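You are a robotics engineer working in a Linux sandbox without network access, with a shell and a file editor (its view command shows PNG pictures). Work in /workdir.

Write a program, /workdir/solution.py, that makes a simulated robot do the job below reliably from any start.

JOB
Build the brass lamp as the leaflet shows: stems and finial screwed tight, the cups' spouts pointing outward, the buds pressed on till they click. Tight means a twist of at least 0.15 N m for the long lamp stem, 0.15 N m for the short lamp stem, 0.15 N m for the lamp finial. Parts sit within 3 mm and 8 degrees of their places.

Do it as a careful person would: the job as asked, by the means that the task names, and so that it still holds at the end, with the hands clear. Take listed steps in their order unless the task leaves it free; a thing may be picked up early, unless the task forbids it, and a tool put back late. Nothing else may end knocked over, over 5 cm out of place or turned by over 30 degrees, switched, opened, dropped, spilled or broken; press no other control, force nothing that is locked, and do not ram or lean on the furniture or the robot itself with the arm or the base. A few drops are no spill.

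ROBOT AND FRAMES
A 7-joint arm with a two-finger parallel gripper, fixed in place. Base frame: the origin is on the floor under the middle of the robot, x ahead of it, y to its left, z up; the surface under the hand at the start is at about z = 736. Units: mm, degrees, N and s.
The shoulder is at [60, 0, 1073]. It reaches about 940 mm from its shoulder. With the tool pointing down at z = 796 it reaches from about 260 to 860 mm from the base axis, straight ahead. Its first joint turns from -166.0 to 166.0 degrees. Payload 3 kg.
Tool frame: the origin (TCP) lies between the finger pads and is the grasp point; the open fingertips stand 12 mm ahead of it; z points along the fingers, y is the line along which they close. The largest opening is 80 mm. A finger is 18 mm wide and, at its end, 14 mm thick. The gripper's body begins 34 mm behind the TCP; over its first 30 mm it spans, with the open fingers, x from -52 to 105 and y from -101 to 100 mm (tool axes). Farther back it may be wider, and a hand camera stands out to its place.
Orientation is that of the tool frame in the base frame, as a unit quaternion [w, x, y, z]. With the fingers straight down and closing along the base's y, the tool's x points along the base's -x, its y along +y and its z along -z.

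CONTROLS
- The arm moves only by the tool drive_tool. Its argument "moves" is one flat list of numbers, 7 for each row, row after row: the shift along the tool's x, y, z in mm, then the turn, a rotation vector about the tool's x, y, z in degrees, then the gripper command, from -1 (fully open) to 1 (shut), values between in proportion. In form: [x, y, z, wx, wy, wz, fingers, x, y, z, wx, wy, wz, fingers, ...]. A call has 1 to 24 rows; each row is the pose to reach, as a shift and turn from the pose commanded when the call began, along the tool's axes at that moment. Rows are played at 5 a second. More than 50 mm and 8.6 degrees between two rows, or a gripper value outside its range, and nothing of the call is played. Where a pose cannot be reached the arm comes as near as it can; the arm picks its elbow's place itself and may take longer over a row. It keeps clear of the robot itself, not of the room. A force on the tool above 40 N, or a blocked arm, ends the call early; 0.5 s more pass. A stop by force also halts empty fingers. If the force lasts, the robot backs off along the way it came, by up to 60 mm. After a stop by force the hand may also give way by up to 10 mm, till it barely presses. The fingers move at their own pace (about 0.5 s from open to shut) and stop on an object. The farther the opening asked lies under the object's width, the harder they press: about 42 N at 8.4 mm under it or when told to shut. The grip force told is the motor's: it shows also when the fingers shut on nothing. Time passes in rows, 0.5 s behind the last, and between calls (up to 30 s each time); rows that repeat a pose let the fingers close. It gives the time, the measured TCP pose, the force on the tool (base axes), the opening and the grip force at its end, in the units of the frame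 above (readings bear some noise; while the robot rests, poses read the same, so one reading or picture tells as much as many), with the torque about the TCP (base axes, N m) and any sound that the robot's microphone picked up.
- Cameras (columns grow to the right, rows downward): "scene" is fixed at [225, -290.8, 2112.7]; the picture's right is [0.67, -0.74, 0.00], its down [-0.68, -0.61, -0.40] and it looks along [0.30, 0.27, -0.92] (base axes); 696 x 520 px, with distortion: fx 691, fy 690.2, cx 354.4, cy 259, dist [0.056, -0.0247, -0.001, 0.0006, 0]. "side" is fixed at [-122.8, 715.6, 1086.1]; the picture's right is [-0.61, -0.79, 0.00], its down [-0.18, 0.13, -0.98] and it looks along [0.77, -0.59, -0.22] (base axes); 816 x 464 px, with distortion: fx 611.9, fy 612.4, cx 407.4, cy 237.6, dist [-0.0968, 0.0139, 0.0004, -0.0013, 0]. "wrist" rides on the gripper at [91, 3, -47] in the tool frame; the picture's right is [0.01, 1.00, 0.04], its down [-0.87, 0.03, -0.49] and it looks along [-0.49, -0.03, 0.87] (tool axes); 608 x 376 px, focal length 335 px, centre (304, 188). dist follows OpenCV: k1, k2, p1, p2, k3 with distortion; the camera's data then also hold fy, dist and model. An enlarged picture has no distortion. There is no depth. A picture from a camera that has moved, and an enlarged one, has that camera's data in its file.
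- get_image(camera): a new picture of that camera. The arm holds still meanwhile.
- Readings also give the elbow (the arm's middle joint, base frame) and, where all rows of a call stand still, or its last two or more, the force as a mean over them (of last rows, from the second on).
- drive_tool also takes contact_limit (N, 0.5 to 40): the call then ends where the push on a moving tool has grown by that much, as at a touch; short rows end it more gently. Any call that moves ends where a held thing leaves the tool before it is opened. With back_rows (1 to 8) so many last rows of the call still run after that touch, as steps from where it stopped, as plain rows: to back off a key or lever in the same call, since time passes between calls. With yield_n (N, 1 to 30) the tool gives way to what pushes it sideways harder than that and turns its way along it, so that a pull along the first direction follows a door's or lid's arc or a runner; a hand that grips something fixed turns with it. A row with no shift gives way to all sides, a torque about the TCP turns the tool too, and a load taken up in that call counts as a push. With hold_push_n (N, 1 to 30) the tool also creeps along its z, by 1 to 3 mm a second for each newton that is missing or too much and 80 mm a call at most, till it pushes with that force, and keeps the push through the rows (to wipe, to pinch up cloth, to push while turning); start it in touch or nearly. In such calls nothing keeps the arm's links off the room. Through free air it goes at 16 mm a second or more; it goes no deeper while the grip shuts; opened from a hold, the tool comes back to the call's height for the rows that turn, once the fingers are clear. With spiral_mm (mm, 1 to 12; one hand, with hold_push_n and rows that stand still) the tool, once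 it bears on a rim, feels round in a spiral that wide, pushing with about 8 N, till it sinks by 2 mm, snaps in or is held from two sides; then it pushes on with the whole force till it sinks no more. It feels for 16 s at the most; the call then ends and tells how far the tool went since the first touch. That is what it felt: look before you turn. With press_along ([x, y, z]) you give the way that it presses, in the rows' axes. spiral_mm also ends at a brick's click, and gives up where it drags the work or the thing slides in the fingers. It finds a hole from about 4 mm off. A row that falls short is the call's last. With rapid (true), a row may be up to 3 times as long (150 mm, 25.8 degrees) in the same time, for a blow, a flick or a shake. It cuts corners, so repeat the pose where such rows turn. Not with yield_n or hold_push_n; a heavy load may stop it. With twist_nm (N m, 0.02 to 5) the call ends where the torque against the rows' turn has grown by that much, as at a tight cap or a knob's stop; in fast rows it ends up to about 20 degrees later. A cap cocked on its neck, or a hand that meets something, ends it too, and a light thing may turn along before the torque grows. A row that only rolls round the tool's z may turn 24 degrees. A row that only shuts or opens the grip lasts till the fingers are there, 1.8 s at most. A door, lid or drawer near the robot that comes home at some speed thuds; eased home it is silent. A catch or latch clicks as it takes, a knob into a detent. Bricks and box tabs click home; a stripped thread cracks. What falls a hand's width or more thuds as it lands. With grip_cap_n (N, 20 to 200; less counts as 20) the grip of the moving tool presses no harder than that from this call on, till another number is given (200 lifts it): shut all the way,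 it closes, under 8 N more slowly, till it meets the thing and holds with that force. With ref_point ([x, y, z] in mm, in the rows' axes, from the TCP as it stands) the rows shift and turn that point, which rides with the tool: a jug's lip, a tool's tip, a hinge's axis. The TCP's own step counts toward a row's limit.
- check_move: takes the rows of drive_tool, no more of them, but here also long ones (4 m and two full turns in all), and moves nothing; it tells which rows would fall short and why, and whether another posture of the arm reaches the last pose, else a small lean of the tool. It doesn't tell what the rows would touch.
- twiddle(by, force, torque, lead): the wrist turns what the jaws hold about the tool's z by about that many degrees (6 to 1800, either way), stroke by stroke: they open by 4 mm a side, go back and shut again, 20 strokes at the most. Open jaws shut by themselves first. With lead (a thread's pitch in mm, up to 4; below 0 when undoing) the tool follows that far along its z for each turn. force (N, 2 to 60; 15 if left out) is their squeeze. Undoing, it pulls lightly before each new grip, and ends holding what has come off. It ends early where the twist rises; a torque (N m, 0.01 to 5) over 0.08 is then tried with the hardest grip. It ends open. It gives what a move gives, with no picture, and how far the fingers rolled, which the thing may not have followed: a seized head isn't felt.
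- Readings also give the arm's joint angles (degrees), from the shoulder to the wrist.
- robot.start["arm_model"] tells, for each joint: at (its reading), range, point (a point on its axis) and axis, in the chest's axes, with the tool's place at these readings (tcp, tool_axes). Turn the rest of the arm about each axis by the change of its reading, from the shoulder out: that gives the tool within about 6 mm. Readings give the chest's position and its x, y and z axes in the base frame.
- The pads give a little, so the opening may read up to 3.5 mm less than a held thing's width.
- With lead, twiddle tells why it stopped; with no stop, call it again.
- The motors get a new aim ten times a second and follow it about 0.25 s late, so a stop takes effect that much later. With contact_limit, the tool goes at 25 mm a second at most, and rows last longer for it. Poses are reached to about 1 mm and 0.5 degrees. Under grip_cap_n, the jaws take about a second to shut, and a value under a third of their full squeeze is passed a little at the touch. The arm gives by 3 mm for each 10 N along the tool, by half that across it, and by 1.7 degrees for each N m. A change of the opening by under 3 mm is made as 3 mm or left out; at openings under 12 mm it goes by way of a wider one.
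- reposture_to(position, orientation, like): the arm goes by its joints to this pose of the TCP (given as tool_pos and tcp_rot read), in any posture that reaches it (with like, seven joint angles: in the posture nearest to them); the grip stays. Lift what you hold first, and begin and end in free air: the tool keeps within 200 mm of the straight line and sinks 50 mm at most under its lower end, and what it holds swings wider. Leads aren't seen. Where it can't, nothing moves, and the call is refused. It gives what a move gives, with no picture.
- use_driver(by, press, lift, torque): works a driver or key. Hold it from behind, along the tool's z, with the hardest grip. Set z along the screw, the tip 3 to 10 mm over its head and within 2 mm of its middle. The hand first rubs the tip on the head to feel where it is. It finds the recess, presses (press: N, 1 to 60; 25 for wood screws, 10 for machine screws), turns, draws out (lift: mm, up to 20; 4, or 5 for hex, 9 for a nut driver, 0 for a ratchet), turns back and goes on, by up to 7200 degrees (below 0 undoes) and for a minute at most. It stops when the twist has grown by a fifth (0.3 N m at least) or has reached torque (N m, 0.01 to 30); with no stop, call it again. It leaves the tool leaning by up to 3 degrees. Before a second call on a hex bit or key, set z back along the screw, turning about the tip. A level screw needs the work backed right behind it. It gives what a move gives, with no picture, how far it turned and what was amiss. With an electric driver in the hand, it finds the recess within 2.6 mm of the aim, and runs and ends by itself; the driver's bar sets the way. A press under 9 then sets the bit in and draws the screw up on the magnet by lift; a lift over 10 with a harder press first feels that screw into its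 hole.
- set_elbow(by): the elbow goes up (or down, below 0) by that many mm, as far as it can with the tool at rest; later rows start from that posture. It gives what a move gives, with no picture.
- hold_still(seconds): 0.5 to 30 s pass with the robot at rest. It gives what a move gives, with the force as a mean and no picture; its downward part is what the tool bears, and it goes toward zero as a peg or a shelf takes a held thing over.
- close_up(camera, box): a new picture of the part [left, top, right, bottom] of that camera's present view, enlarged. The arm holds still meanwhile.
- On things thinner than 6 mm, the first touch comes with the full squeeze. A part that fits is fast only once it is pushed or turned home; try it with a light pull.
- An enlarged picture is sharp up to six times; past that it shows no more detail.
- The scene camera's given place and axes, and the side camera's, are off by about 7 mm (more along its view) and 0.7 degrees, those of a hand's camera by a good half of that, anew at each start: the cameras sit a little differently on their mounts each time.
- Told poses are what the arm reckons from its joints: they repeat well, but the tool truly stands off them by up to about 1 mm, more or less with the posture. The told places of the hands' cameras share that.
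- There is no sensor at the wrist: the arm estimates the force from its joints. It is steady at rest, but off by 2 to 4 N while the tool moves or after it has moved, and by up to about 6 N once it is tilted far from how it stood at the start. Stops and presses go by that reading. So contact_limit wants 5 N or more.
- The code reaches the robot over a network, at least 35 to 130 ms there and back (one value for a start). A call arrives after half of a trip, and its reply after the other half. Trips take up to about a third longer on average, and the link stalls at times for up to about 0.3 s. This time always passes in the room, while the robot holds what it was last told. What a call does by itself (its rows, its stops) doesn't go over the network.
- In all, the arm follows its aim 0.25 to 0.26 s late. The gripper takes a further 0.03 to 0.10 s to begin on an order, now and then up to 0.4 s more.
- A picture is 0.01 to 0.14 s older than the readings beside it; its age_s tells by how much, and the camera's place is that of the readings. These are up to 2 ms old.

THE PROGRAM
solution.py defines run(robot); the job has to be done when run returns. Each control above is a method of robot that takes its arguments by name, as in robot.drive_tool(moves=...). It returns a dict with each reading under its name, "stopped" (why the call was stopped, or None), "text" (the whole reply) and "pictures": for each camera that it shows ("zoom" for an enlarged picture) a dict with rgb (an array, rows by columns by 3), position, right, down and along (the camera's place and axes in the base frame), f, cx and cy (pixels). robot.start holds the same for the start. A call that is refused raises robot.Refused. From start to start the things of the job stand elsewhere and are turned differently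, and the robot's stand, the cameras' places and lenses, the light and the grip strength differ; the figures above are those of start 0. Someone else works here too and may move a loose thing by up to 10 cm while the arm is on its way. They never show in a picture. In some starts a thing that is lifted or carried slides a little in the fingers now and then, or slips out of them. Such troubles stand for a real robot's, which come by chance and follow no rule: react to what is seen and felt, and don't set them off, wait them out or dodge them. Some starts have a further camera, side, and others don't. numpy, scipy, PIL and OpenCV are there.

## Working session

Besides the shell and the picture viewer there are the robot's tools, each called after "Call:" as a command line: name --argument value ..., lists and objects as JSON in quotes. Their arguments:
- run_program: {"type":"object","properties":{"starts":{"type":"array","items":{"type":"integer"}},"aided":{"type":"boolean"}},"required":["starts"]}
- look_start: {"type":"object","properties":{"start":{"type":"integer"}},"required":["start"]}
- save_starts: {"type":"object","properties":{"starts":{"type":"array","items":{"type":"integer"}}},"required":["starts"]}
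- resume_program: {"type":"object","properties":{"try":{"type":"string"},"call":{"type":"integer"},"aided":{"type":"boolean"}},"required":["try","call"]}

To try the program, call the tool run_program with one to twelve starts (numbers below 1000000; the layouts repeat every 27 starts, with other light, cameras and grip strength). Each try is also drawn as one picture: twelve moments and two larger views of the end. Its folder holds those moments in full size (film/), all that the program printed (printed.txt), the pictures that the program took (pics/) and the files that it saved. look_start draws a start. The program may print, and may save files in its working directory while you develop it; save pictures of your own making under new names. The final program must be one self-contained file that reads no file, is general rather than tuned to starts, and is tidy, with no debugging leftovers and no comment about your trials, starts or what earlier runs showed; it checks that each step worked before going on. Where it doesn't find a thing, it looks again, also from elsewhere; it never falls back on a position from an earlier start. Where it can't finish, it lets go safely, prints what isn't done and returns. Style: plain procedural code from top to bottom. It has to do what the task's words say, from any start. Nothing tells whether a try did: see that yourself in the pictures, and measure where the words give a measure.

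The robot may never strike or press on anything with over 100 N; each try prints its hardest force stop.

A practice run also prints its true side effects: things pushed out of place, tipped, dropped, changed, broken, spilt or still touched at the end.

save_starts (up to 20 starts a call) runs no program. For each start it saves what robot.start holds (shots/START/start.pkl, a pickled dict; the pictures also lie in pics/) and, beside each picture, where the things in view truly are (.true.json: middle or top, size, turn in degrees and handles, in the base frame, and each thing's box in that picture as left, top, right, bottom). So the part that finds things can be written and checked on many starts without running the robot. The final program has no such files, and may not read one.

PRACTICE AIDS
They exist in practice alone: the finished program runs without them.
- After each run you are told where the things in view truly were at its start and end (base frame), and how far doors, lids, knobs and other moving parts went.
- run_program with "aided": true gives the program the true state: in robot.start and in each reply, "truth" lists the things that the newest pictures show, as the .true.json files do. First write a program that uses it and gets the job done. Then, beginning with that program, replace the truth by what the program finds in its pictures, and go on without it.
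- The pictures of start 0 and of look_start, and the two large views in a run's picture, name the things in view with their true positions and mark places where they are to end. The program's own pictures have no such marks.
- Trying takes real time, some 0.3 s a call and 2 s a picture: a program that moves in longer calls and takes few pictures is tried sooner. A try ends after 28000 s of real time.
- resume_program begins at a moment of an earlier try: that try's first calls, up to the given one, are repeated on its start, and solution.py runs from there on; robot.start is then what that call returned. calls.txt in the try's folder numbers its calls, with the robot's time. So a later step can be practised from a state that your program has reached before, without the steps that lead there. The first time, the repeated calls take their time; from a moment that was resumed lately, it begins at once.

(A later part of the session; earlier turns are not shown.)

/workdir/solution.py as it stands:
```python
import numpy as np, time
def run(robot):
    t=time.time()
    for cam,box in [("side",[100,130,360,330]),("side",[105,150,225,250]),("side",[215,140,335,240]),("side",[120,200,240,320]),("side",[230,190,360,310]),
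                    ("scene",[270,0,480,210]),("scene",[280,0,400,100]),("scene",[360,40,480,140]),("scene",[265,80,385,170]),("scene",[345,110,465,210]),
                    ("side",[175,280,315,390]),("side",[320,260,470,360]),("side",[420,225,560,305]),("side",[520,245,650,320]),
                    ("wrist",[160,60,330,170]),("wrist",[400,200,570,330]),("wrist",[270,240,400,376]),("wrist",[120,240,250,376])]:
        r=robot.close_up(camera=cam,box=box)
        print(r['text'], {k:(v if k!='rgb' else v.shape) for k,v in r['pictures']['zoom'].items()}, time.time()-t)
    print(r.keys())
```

View /workdir/tmp/scenes0.png

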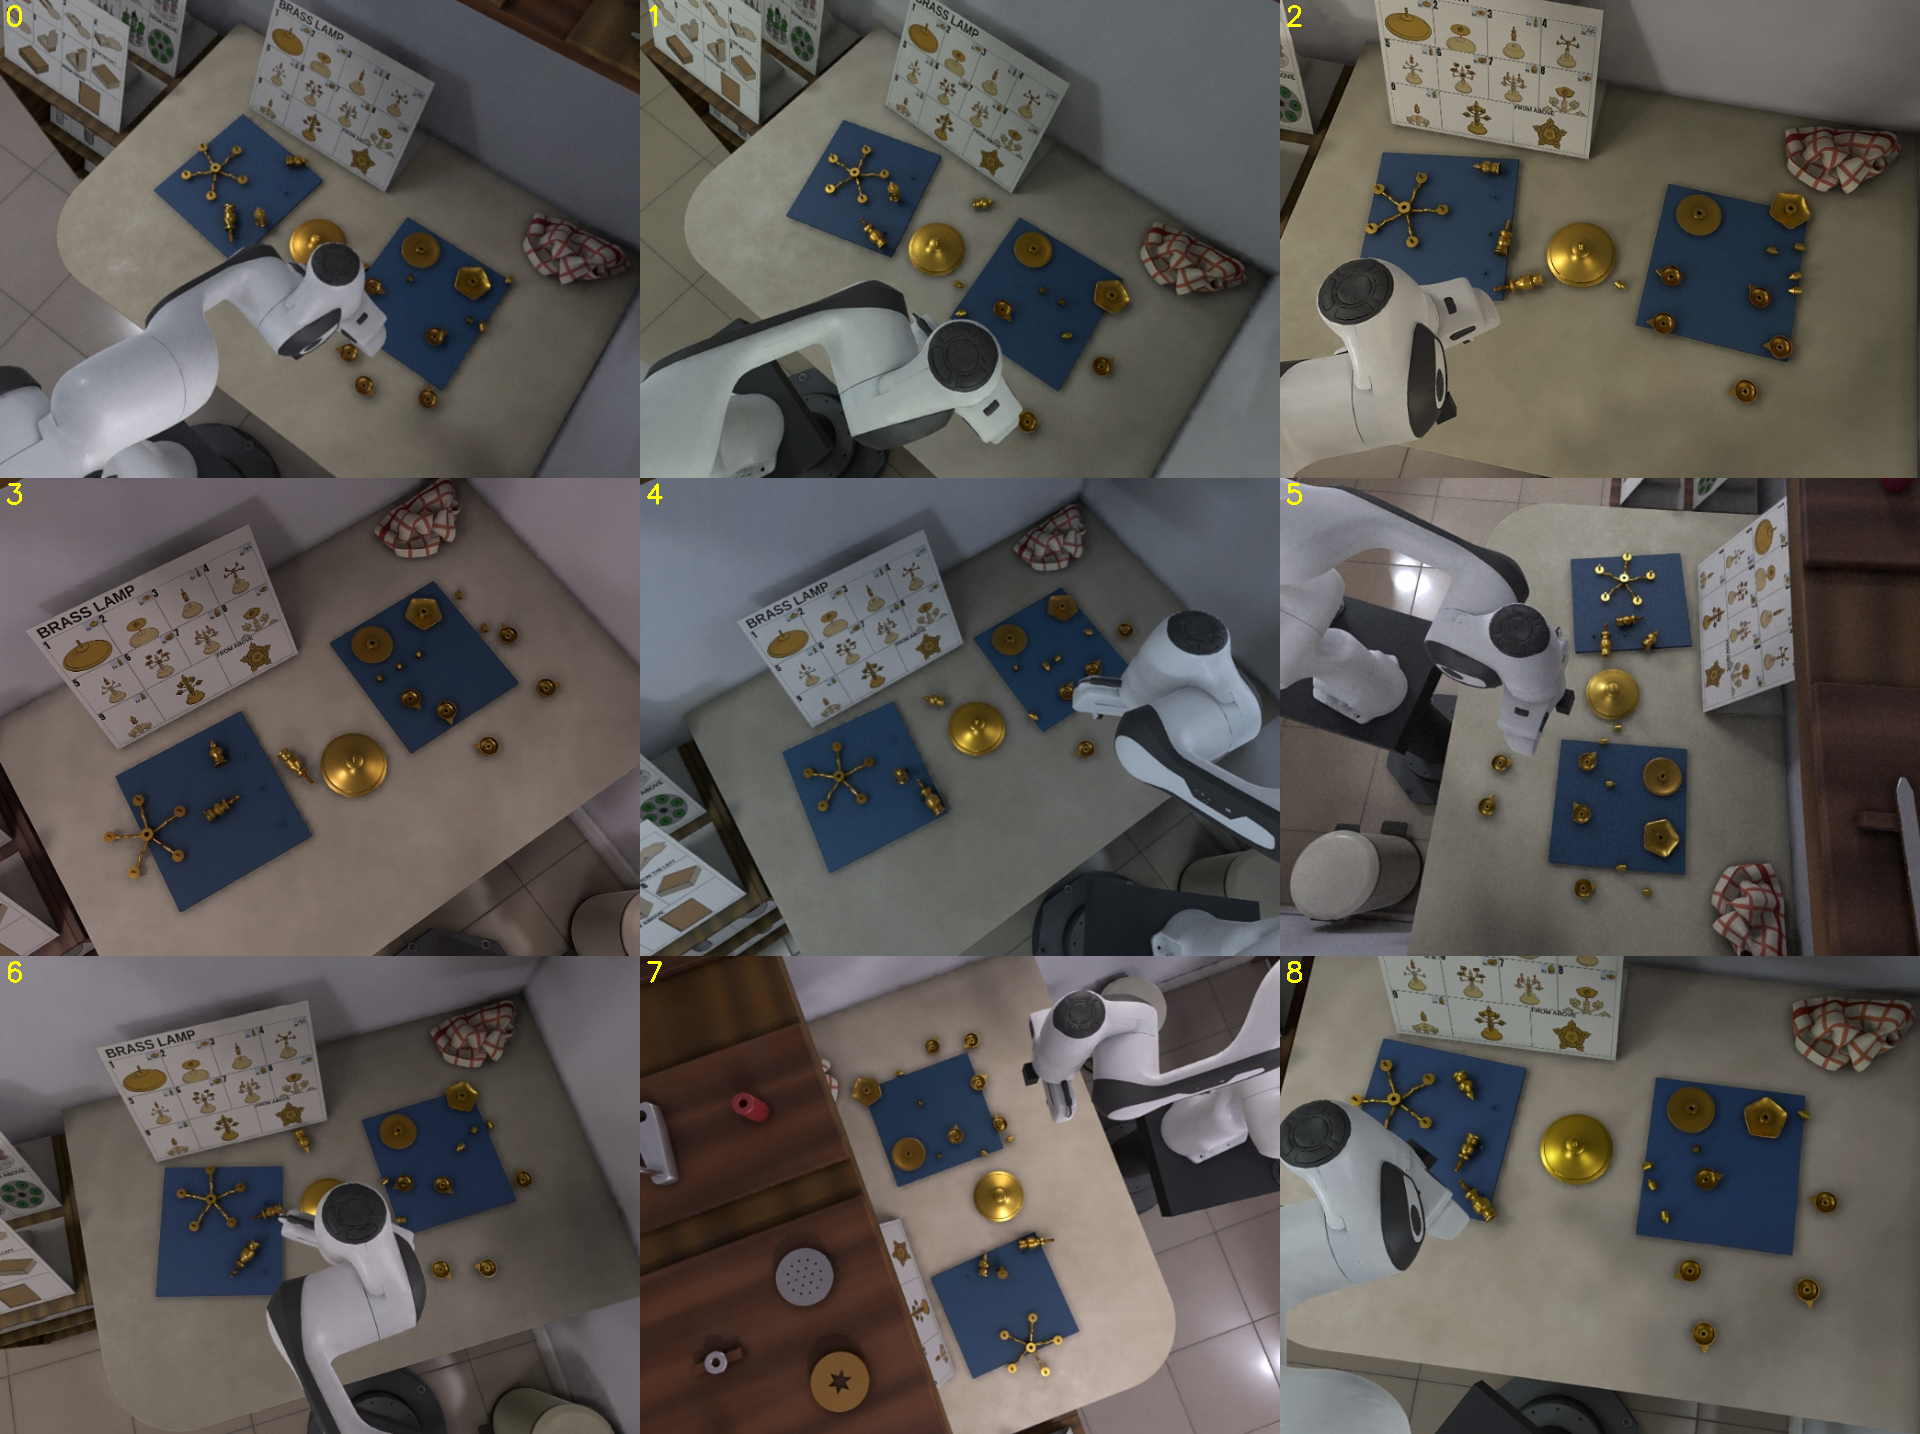

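View /workdir/tmp/scenes1.png

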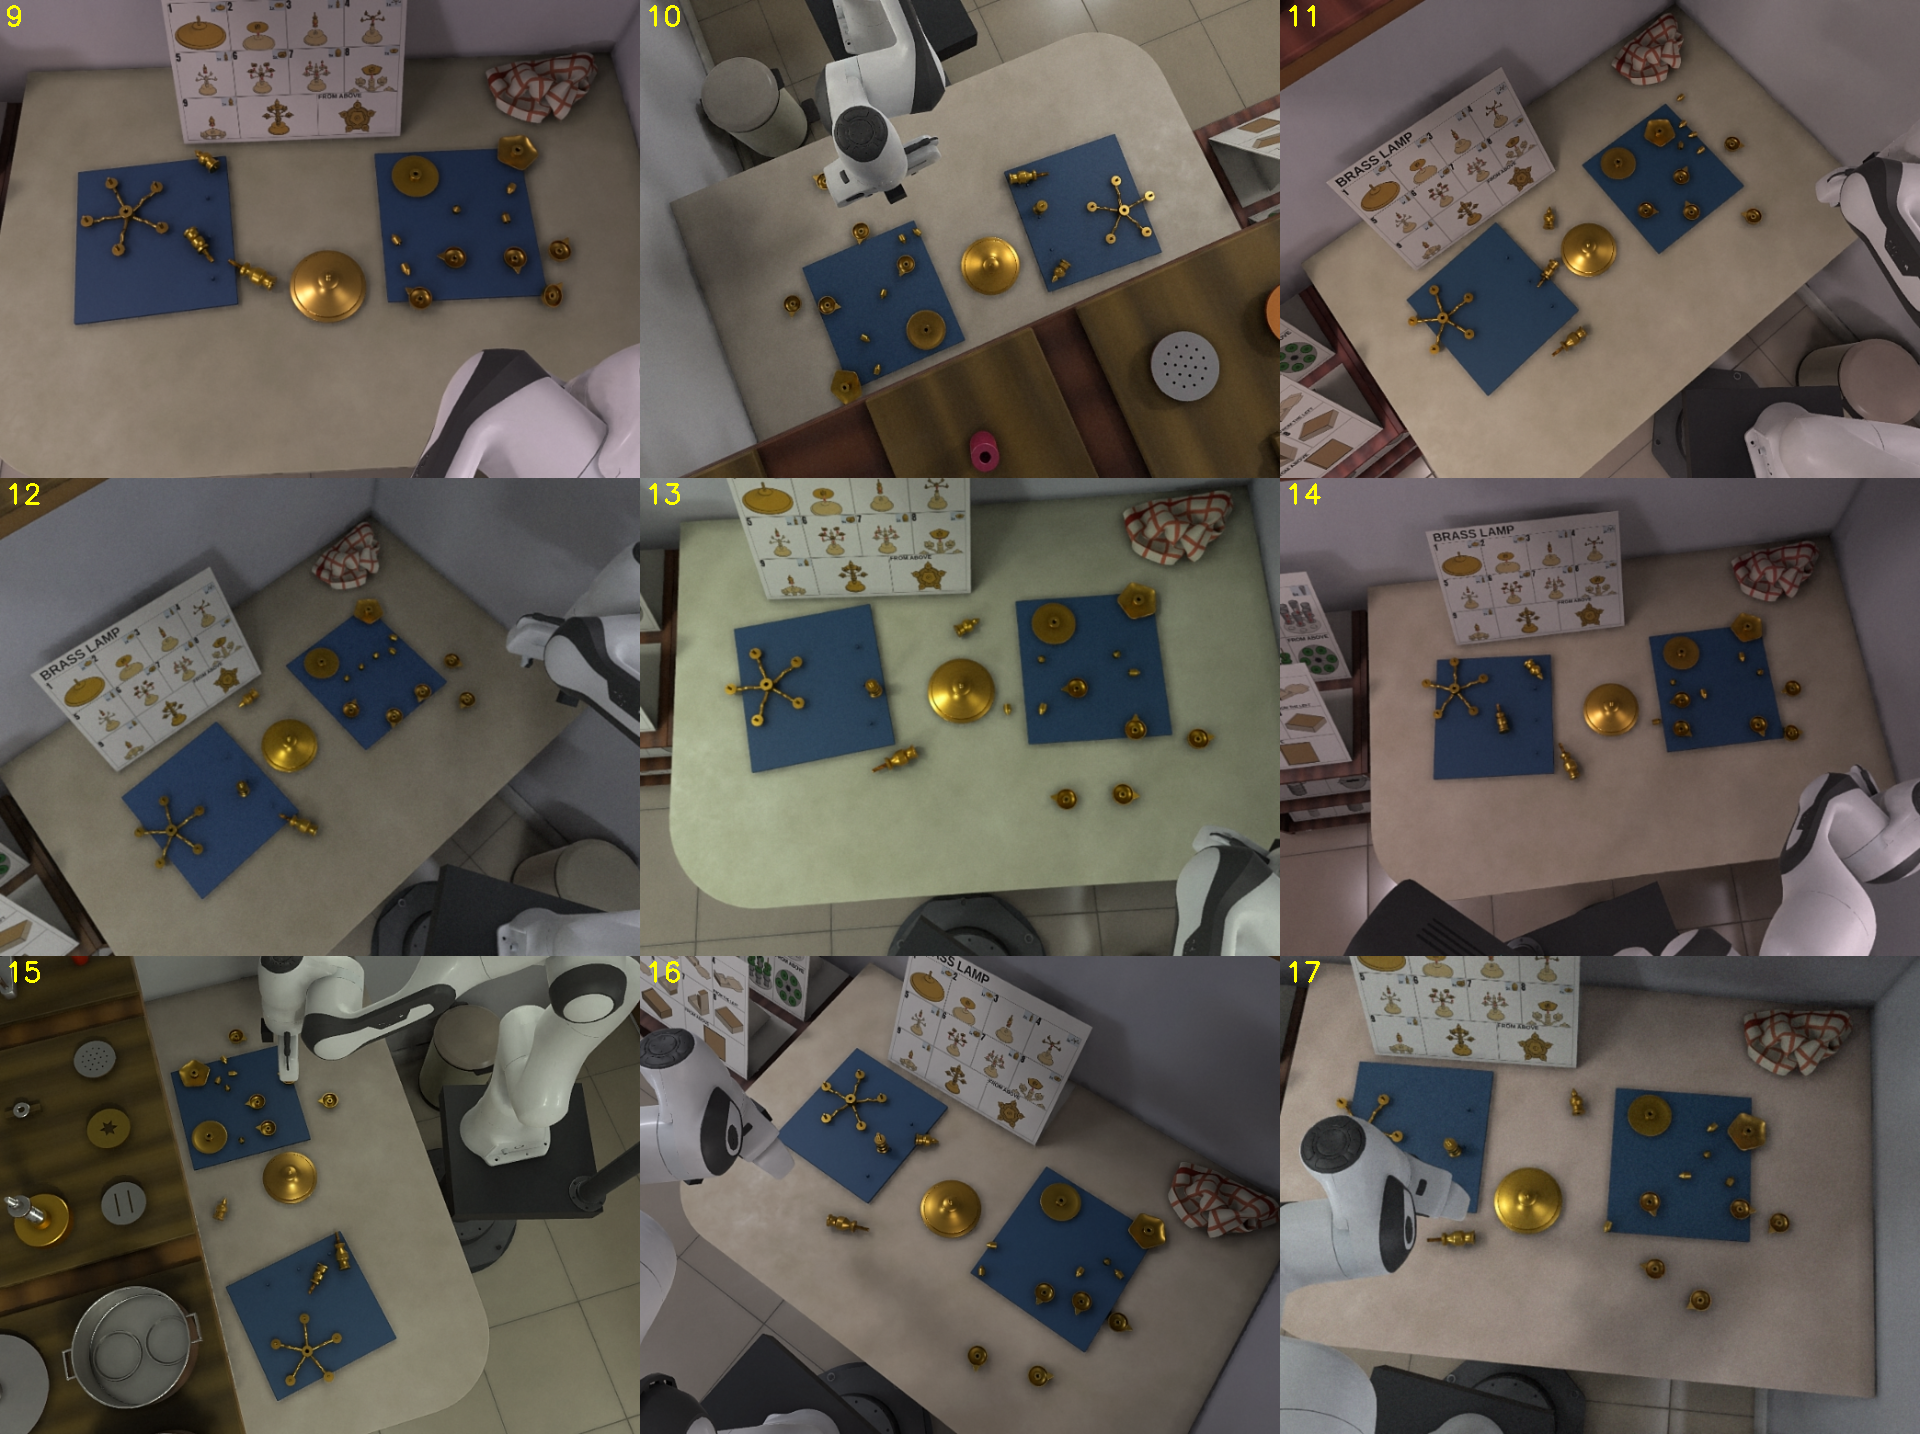

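View /workdir/tmp/scenes2.png

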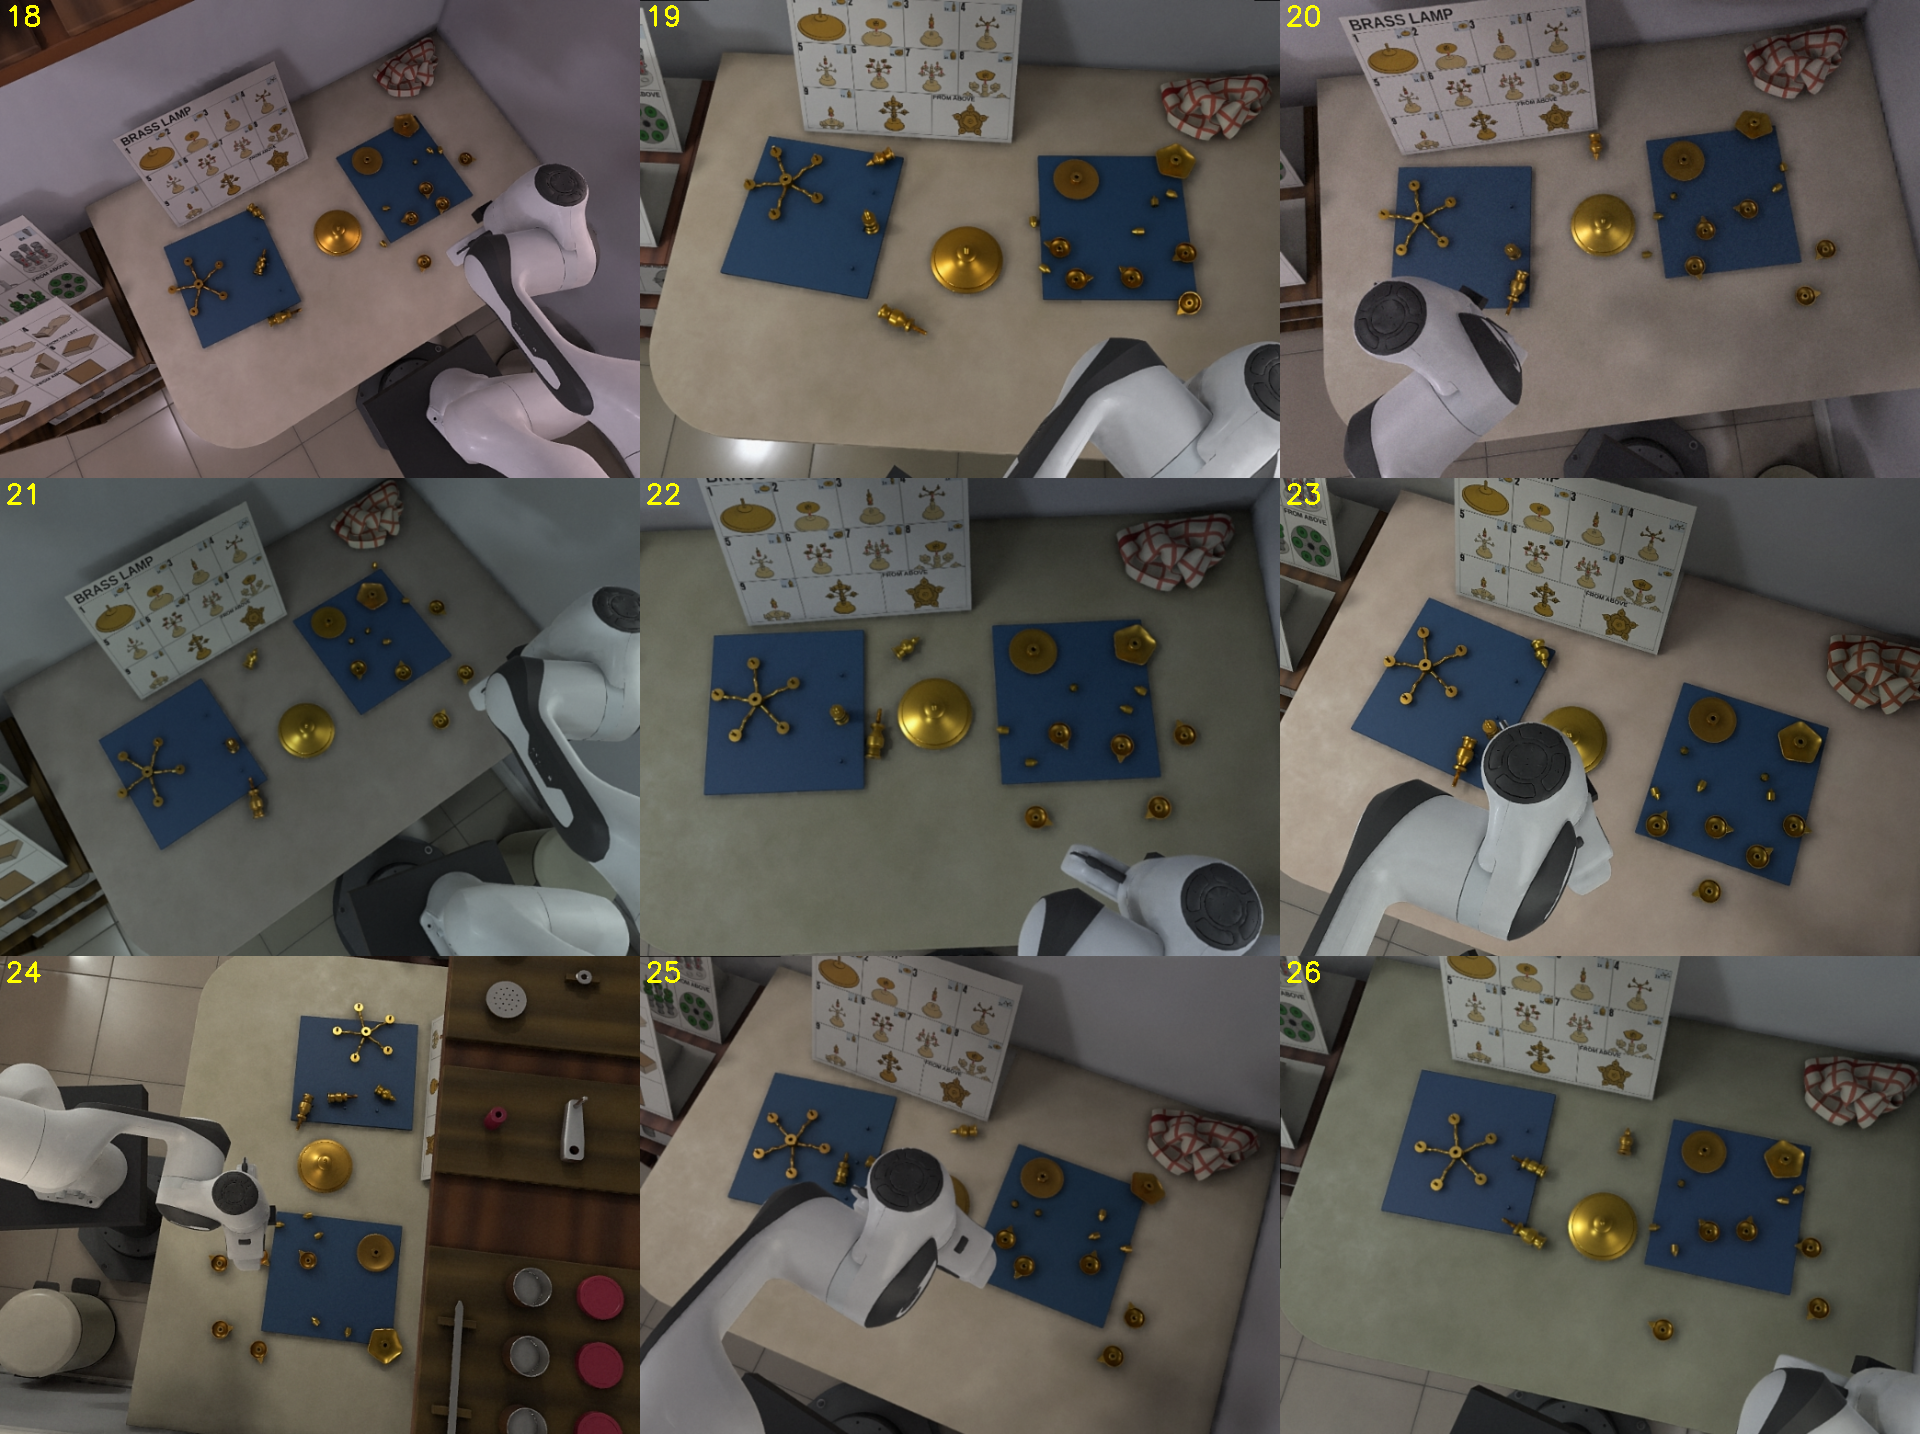

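```bash
cd /workdir && mkdir -p dev && cat > dev/base.py <<'EOF'
import numpy as np, time, pickle
from scipy.spatial.transform import Rotation as Rot

S = {}

def note(r):
    if "tool_pos" in r:
        w, x, y, z = r["tcp_rot"]
        S["p"] = np.array(r["tool_pos"], float)
        S["R"] = Rot.from_quat([x, y, z, w]).as_matrix()
        S["r"] = r
    return r

def show(tag, r):
    keep = {k: v for k, v in r.items() if k not in ("text", "pictures", "chest position", "chest axes", "elbow", "truth", "arm_model")}
    print(tag, keep)

def grip_value(opening):
    return float(np.clip(1 - opening / 40.0, -1, 1))

def down(yaw, tilt=0.0):
    """tool x toward azimuth yaw; tilt > 0 raises the camera side"""
    a = np.radians(yaw)
    x = np.array([np.cos(a), np.sin(a), 0]); z = np.array([0, 0, -1.0])
    return np.column_stack([x, np.cross(z, x), z]) @ Rot.from_euler("y", tilt, degrees=True).as_matrix()

def go(robot, p, R=None, opening=None, speed=45.0, turn=8.0, hold=0, **kw):
    if opening is not None:
        S["g"] = grip_value(opening)
    R = S["R"] if R is None else R
    while True:
        d = S["R"].T @ (np.asarray(p, float) - S["p"])
        w = Rot.from_matrix(S["R"].T @ R).as_rotvec(degrees=True)
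        n = max(1, int(np.ceil(max(np.linalg.norm(d) / speed, np.linalg.norm(w) / turn))))
        m = min(n, 24 - hold)
        rows = [[*(d * i / n), *(w * i / n), S["g"]] for i in range(1, m + 1)]
        rows += [rows[-1]] * hold
        r = note(robot.drive_tool(moves=[float(v) for row in rows for v in row], **kw))
        if m == n or r["stopped"]:
            return r

CAM = np.array([91, 3, -47.0])
def aim(target, yaw, tilt, dist):
    R = down(yaw, tilt)
    along = R @ np.array([-0.49, -0.03, 0.87])
    return np.asarray(target) - along * dist - R @ CAM, R

def proj(pic, P):
    d = np.asarray(P, float) - pic["position"]
    return np.array([d @ pic["right"], d @ pic["down"]]) / (d @ pic["along"]) * pic["f"] + [pic["cx"], pic["cy"]]

def begin(robot):
    note(robot.start); S["g"] = -1.0 if robot.start["grasp_force"] < 1 else 1.0
EOF
cat > dev/e1.py <<'EOF'
def run(robot):
    begin(robot); t=time.time()
    side=robot.start["pictures"]["side"]
    P=np.array([330,350,1040.])
    v=P-side["position"]; az=np.degrees(np.arctan2(v[1],v[0]))
    for yaw,op in [(az-90,80),(az+180,80),(az+180,15)]:
        r=go(robot,P,down(yaw),opening=op,hold=3); show("go",r); print(list(r["pictures"]),time.time()-t)
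        u=proj(side,P+[0,0,70]); robot.close_up(camera="side",box=[u[0]-200,u[1]-112,u[0]+200,u[1]+112])
        u=proj(side,P+[0,0,20]); robot.close_up(camera="side",box=[u[0]-90,u[1]-50,u[0]+90,u[1]+50])
    print(r["text"])
    go(robot,P,down(180),opening=80)
    def view(T,yaw,tilt,dist,size):
        p,R=aim(T,yaw,tilt,dist)
        if np.linalg.norm(p[:2]-S["p"][:2])>60: 
            go(robot,[*S["p"][:2],max(S["p"][2],900)]); go(robot,[*p[:2],max(p[2],900)],R)
        r=go(robot,p,R,hold=2); print(np.round(p,1),r["tool_pos"],r["stopped"],r["joint angles"],time.time()-t)
        h=min(188,size/2/dist*335); w=h*608/376
        robot.close_up(camera="wrist",box=[304-w,188-h,304+w,188+h])
    view([543,286,759],205,-29.4,220,80)
    view([628,423,759],205,-29.4,250,190)
    view([628,423,759],205,10,250,130)
    view([599,241,780],205,30,250,90)
    view([646,102,769],190,-29.4,250,160)
    view([646,102,769],190,30,250,110)
    view([672,-14,743],180,-29.4,200,40)
    view([496,-113,743],170,-29.4,200,60)
    view([496,-113,743],170,20,200,50)
    view([717,-111,754],170,25,200,40)
    view([790,-85,751],170,25,220,80)
    view([790,-85,751],170,-10,220,110)
    view([803,-221,752],165,25,220,80)
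    view([803,-221,752],165,-10,220,110)
    view([775,283,757],200,-10,200,70)
    view([735,-298,751],134,25,200,40)
    r=robot.get_image(camera="wrist"); print(r["text"], r.keys())
    r=robot.check_move(moves=[-400,0,0,0,0,0,-1]); print(r["text"], r.keys())
EOF
cat dev/base.py dev/e1.py > solution.py
```

```text
(no output)
```

Call:
run_program --starts '[0]'

```text
start 0: the program crashed; ended at 4 s after 2 calls; force stops 0; side effects: none; picture: runs/004_start0/film.png
truly, at the start (base frame, mm): lamp foot middle [646.0, 102.0, 769.0], turned 162.0 degrees; round drip dish middle [790.0, -85.0, 751.0], turned 96.0 degrees; five-armed lamp branch middle [628.0, 423.0, 759.0], turned -18.0 degrees; five-lipped oil bowl middle [803.0, -221.0, 752.0], turned 96.0 degrees; spouted oil cup middle [496.0, -113.0, 743.0], turned 113.0 degrees; spouted oil cup middle [467.0, -192.0, 743.0], turned -87.0 degrees; spouted oil cup middle [538.0, -302.0, 743.0], turned 34.0 degrees; spouted oil cup middle [647.0, -67.0, 751.0], turned -82.0 degrees; spouted oil cup middle [652.0, -237.0, 751.0], turned -28.0 degrees; long lamp stem middle [543.0, 286.0, 759.0], turned -133.0 degrees; short lamp stem middle [599.0, 241.0, 780.0], turned 49.0 degrees; lamp finial middle [775.0, 283.0, 757.0], turned 43.0 degrees; lamp bud middle [672.0, -14.0, 743.0], turned -14.0 degrees; lamp bud middle [717.0, -111.0, 754.0], turned 96.0 degrees; lamp bud middle [862.0, -280.0, 751.0], turned -111.0 degrees; lamp bud middle [735.0, -298.0, 751.0], turned -46.0 degrees
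truly, at the end (base frame, mm): lamp foot middle [646.0, 102.0, 769.0], turned 162.0 degrees; round drip dish middle [790.0, -85.0, 751.0], turned 96.0 degrees; five-armed lamp branch middle [628.0, 423.0, 759.0], turned -18.0 degrees; five-lipped oil bowl middle [803.0, -221.0, 752.0], turned 96.0 degrees; spouted oil cup middle [496.0, -113.0, 743.0], turned 113.0 degrees; spouted oil cup middle [467.0, -192.0, 743.0], turned -87.0 degrees; spouted oil cup middle [538.0, -302.0, 743.0], turned 34.0 degrees; spouted oil cup middle [647.0, -67.0, 751.0], turned -82.0 degrees; spouted oil cup middle [652.0, -237.0, 751.0], turned -28.0 degrees; long lamp stem middle [543.0, 286.0, 759.0], turned -133.0 degrees; short lamp stem middle [599.0, 241.0, 780.0], turned 49.0 degrees; lamp finial middle [775.0, 283.0, 757.0], turned 43.0 degrees; lamp bud middle [672.0, -14.0, 743.0], turned -14.0 degrees; lamp bud middle [717.0, -111.0, 754.0], turned 96.0 degrees; lamp bud middle [862.0, -280.0, 751.0], turned -111.0 degrees; lamp bud middle [735.0, -298.0, 751.0], turned -46.0 degrees
go {'stopped': None, 'clock': 3.4, 'tool_pos': [329.9, 349.7, 1040.1], 'tcp_rot': [0.0, -0.43, 0.903, -0.002], 'ft_force': [-1.1, -1.2, 3.2], 'mean force': [-1.11, -0.96, 2.85], 'wrist_torque': [0.18, -0.12, 0.11], 'opening': 79.9, 'grasp_force': 0.1, 'joint angles': [35.3, -16.7, 16.5, 140.9, 5.5, 55.4, -3.0], "joints allow a turn about the tool's z of": [140.0, -210.0]}
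[] 1.9858710765838623
Traceback (most recent call last):
  File "solution.py", line 61, in run
    u=proj(side,P+[0,0,70]); robot.close_up(camera="side",box=[u[0]-200,u[1]-112,u[0]+200,u[1]+112])
                             ~~~~~~~~~~~~~~^^^^^^^^^^^^^^^^^^^^^^^^^^^^^^^^^^^^^^^^^^^^^^^^^^^^^^^^^
Refused: -40.29784696918401 is not a number from 0 to 464
```

```bash
cd /workdir && sed -i 's/P=np.array(\[330,350,1040.\])/P=np.array([330,350,960.])/' dev/e1.py && cat dev/base.py dev/e1.py > solution.py
```

```text
(no output)
```

Call:
run_program --starts '[0]'

```text
start 0: the program ran to its end; ended at 76 s after 72 calls; force stops 0; side effects: none; picture: runs/005_start0/film.png
truly, at the start (base frame, mm): lamp foot middle [646.0, 102.0, 769.0], turned 162.0 degrees; round drip dish middle [790.0, -85.0, 751.0], turned 96.0 degrees; five-armed lamp branch middle [628.0, 423.0, 759.0], turned -18.0 degrees; five-lipped oil bowl middle [803.0, -221.0, 752.0], turned 96.0 degrees; spouted oil cup middle [496.0, -113.0, 743.0], turned 113.0 degrees; spouted oil cup middle [467.0, -192.0, 743.0], turned -87.0 degrees; spouted oil cup middle [538.0, -302.0, 743.0], turned 34.0 degrees; spouted oil cup middle [647.0, -67.0, 751.0], turned -82.0 degrees; spouted oil cup middle [652.0, -237.0, 751.0], turned -28.0 degrees; long lamp stem middle [543.0, 286.0, 759.0], turned -133.0 degrees; short lamp stem middle [599.0, 241.0, 780.0], turned 49.0 degrees; lamp finial middle [775.0, 283.0, 757.0], turned 43.0 degrees; lamp bud middle [672.0, -14.0, 743.0], turned -14.0 degrees; lamp bud middle [717.0, -111.0, 754.0], turned 96.0 degrees; lamp bud middle [862.0, -280.0, 751.0], turned -111.0 degrees; lamp bud middle [735.0, -298.0, 751.0], turned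 -46.0 degrees
truly, at the end (base frame, mm): lamp foot middle [646.0, 102.0, 769.0], turned 162.0 degrees; round drip dish middle [790.0, -85.0, 751.0], turned 96.0 degrees; five-armed lamp branch middle [628.0, 423.0, 759.0], turned -18.0 degrees; five-lipped oil bowl middle [803.0, -221.0, 752.0], turned 96.0 degrees; spouted oil cup middle [496.0, -113.0, 743.0], turned 113.0 degrees; spouted oil cup middle [467.0, -192.0, 743.0], turned -87.0 degrees; spouted oil cup middle [538.0, -302.0, 743.0], turned 34.0 degrees; spouted oil cup middle [647.0, -67.0, 751.0], turned -82.0 degrees; spouted oil cup middle [652.0, -237.0, 751.0], turned -28.0 degrees; long lamp stem middle [543.0, 286.0, 759.0], turned -133.0 degrees; short lamp stem middle [599.0, 241.0, 780.0], turned 49.0 degrees; lamp finial middle [775.0, 283.0, 757.0], turned 43.0 degrees; lamp bud middle [672.0, -14.0, 743.0], turned -14.0 degrees; lamp bud middle [717.0, -111.0, 754.0], turned 96.0 degrees; lamp bud middle [862.0, -280.0, 751.0], turned -111.0 degrees; lamp bud middle [735.0, -298.0, 751.0], turned -46.0 degrees
.0]}
[] 9.205190181732178
clock: 8.8
tool_pos: [330.3, 350.7, 960.1]
tcp_rot: [0.001, 0.332, 0.943, 0.0]
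ft_force: [-2.6, -1.8, 0.8]
mean force: [-2.49, -1.68, 0.66]
wrist_torque: [0.39, -0.2, 0.16]
opening: 15.1
grasp_force: 0.0
joint angles: [27.5, -9.0, 25.2, 146.2, 5.5, 42.1, 87.1]
elbow: [65.0, 42.0, 1397.0]
joints allow a turn about the tool's z of: [30.0, -300.0]
chest position: [0.0, -0.0, 1073.1]
chest axes: [[1.0, 0.0, 0.0], [0.0, 1.0, 0.0], [0.0, 0.0, 1.0]]
[464.  253.1 876.6] [464.1, 252.8, 876.8] None [9.3, 10.9, 12.6, 140.4, -113.4, 0.9, 109.4] 14.27840781211853
[525.4 380.1 892.1] [525.9, 380.0, 892.0] None [17.3, 21.5, 16.2, 126.8, -70.9, 8.8, 74.1] 16.764808654785156
[624.8 426.5 932.4] [624.8, 426.2, 931.9] None [12.2, 48.8, 36.4, 73.1, -24.7, 76.1, 23.9] 19.764045238494873
[649.6 269.6 943.4] [649.5, 269.5, 943.3] None [5.6, 51.4, 31.8, 63.3, -20.2, 101.4, 9.9] 22.791107416152954
[535.8  87.1 902.1] [536.5, 87.0, 902.5] None [25.2, 5.3, -17.7, 156.7, -13.0, -11.2, 11.1] 26.77226758003235
[702.3 116.5 932.4] [702.3, 116.5, 932.7] None [5.1, 49.3, 8.6, 62.2, -5.5, 99.0, 3.3] 29.993231296539307
[603.6 -11.  850.2] [603.5, -11.4, 849.9] None [-2.5, 21.1, 0.2, 144.6, -4.0, -15.2, 1.9] 33.429511070251465
[429.1 -98.2 850.2] [428.5, -97.6, 849.6] None [-44.9, 10.0, 28.1, 172.6, 0.8, -30.8, -9.2] 37.42116689682007
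[ 532.8 -116.4  864.7] [533.1, -116.5, 864.1] None [27.7, 24.6, -41.8, 124.1, 17.1, 58.7, -16.2] 41.83320188522339
[ 764.1 -116.3  872.1] [761.4, -115.9, 873.0] None [-3.6, 74.5, -22.0, 26.5, 20.0, 105.8, -3.3] 45.45819664001465
[835.7 -89.4 889. ] [761.9, -114.5, 873.3] None [-6.3, 74.3, -11.5, 25.6, 10.7, 105.6, -1.3] 48.17548155784607
[749.6 -74.2 890.3] [750.0, -74.3, 890.7] None [4.5, 33.8, -11.6, 101.6, 9.6, 35.8, -2.0] 50.234296560287476
[ 848.2 -229.4  890. ] [806.6, -166.9, 900.7] None [-9.9, 70.7, -9.6, 28.7, 9.2, 91.8, -1.8] 53.55736780166626
[ 763.7 -206.8  891.3] [763.7, -206.0, 890.8] None [-8.4, 39.9, -9.5, 90.8, 9.7, 39.9, -6.7] 55.270458459854126
[746.8 275.9 880.9] [747.0, 274.5, 880.9] None [20.6, 41.6, 1.5, 88.7, -2.0, 39.9, 3.0] 59.14169907569885
[ 770.  -330.   869.1] [764.7, -223.7, 899.9] None [-17.6, 71.9, -8.3, 26.2, 15.1, 100.0, 12.8] 63.366661071777344
taken dict_keys(['stopped', 'text', 'taken', 'pictures'])
would fall short: row 1 (row 1: the arm is stretched; short by 400.0 mm and 0.0 degrees; no clear posture reaches the last pose from here) dict_keys(['stopped', 'text', 'would fall short', 'pictures'])
```

```bash
cd /workdir && cat > dev/mont.py <<'EOF'
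import sys,cv2,numpy as np,glob,os
def mont(files,out,cols=3,w=608,gamma=0.7):
    ims=[]
    for f in files:
        im=cv2.imread(f) if isinstance(f,str) else f
        im=(255*(im/255.)**gamma).astype(np.uint8)
        im=cv2.resize(im,(w,int(im.shape[0]*w/im.shape[1])),interpolation=cv2.INTER_AREA)
        if isinstance(f,str): cv2.putText(im,os.path.basename(f)[:-4],(4,16),0,0.5,(0,255,255),1)
        ims.append(im)
    h=max(i.shape[0] for i in ims)
    ims=[np.pad(i,((0,h-i.shape[0]),(0,0),(0,0))) for i in ims]
    while len(ims)%cols: ims.append(ims[0]*0)
    cv2.imwrite(out,np.vstack([np.hstack(ims[i:i+cols]) for i in range(0,len(ims),cols)]))
if __name__=='__main__':
    run=glob.glob(f'/workdir/runs/{int(sys.argv[1]):03d}_*')[0]
    cols=int(sys.argv[2]); w=int(sys.argv[3]); fs=[]
    for a in sys.argv[4:]:
        lo,*hi=a.split('-'); hi=hi[0] if hi else lo
        for i in range(int(lo),int(hi)+1): fs+=sorted(glob.glob(f'{run}/pics/{i:03d}_*.png'))
    mont(fs,'/workdir/tmp/m.png',cols,w)
EOF
ls runs/005_start0/pics/*.png | xargs -n1 basename | tr '\n' ' '; python3 dev/mont.py 5 2 816 1-9
```

```text
000_scene.png 000_side.png 000_wrist.png 002_zoom.png 003_zoom.png 006_zoom.png 007_zoom.png 009_zoom.png 010_zoom.png 016_zoom.png 020_zoom.png 025_zoom.png 030_zoom.png 035_zoom.png 040_zoom.png 044_zoom.png 049_zoom.png 054_zoom.png 059_zoom.png 064_zoom.png 066_zoom.png 071_zoom.png 073_zoom.png 078_zoom.png 083_zoom.png 084_wrist.png 
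```

View /workdir/tmp/m.png

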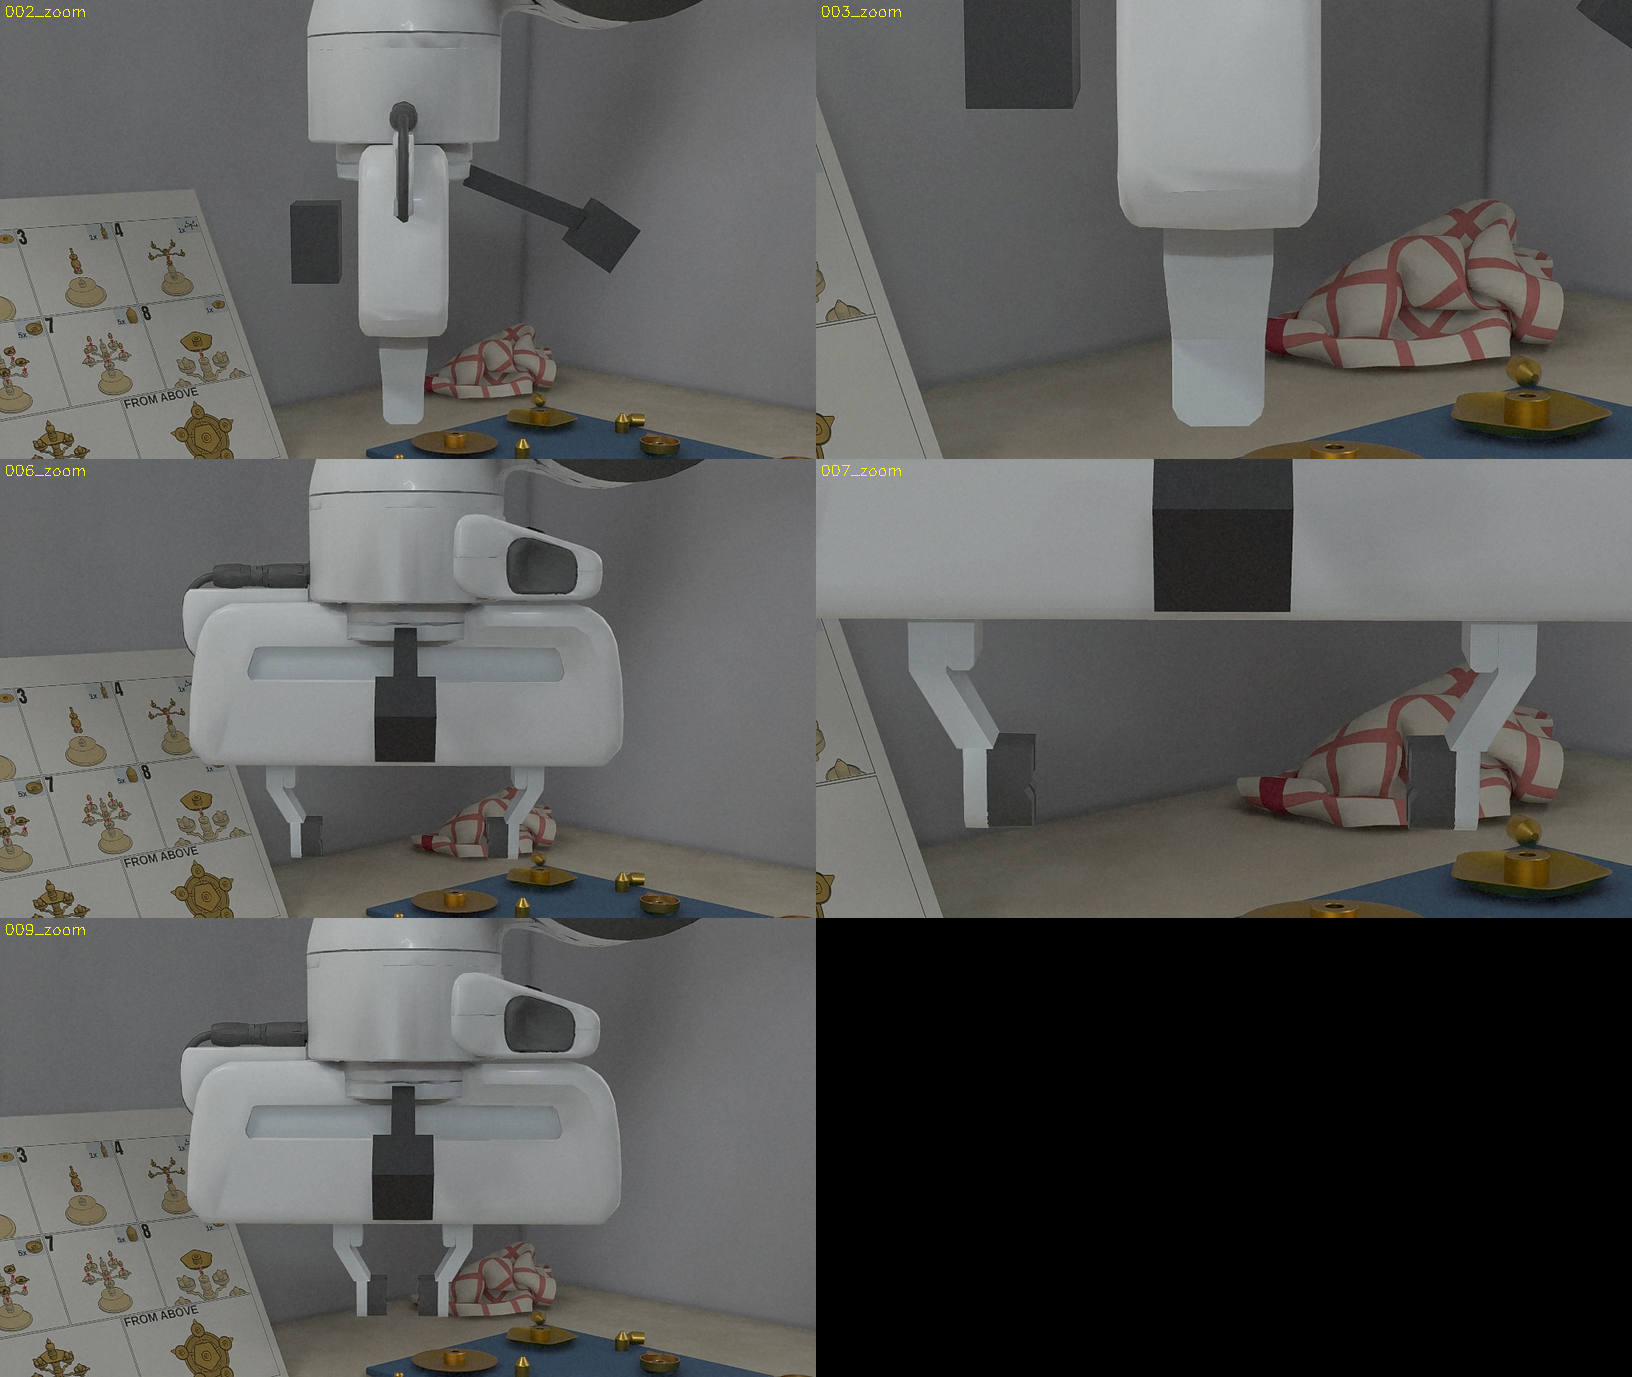

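```bash
cd /workdir && python3 dev/mont.py 5 3 608 16-84
```

```text
(no output)
```

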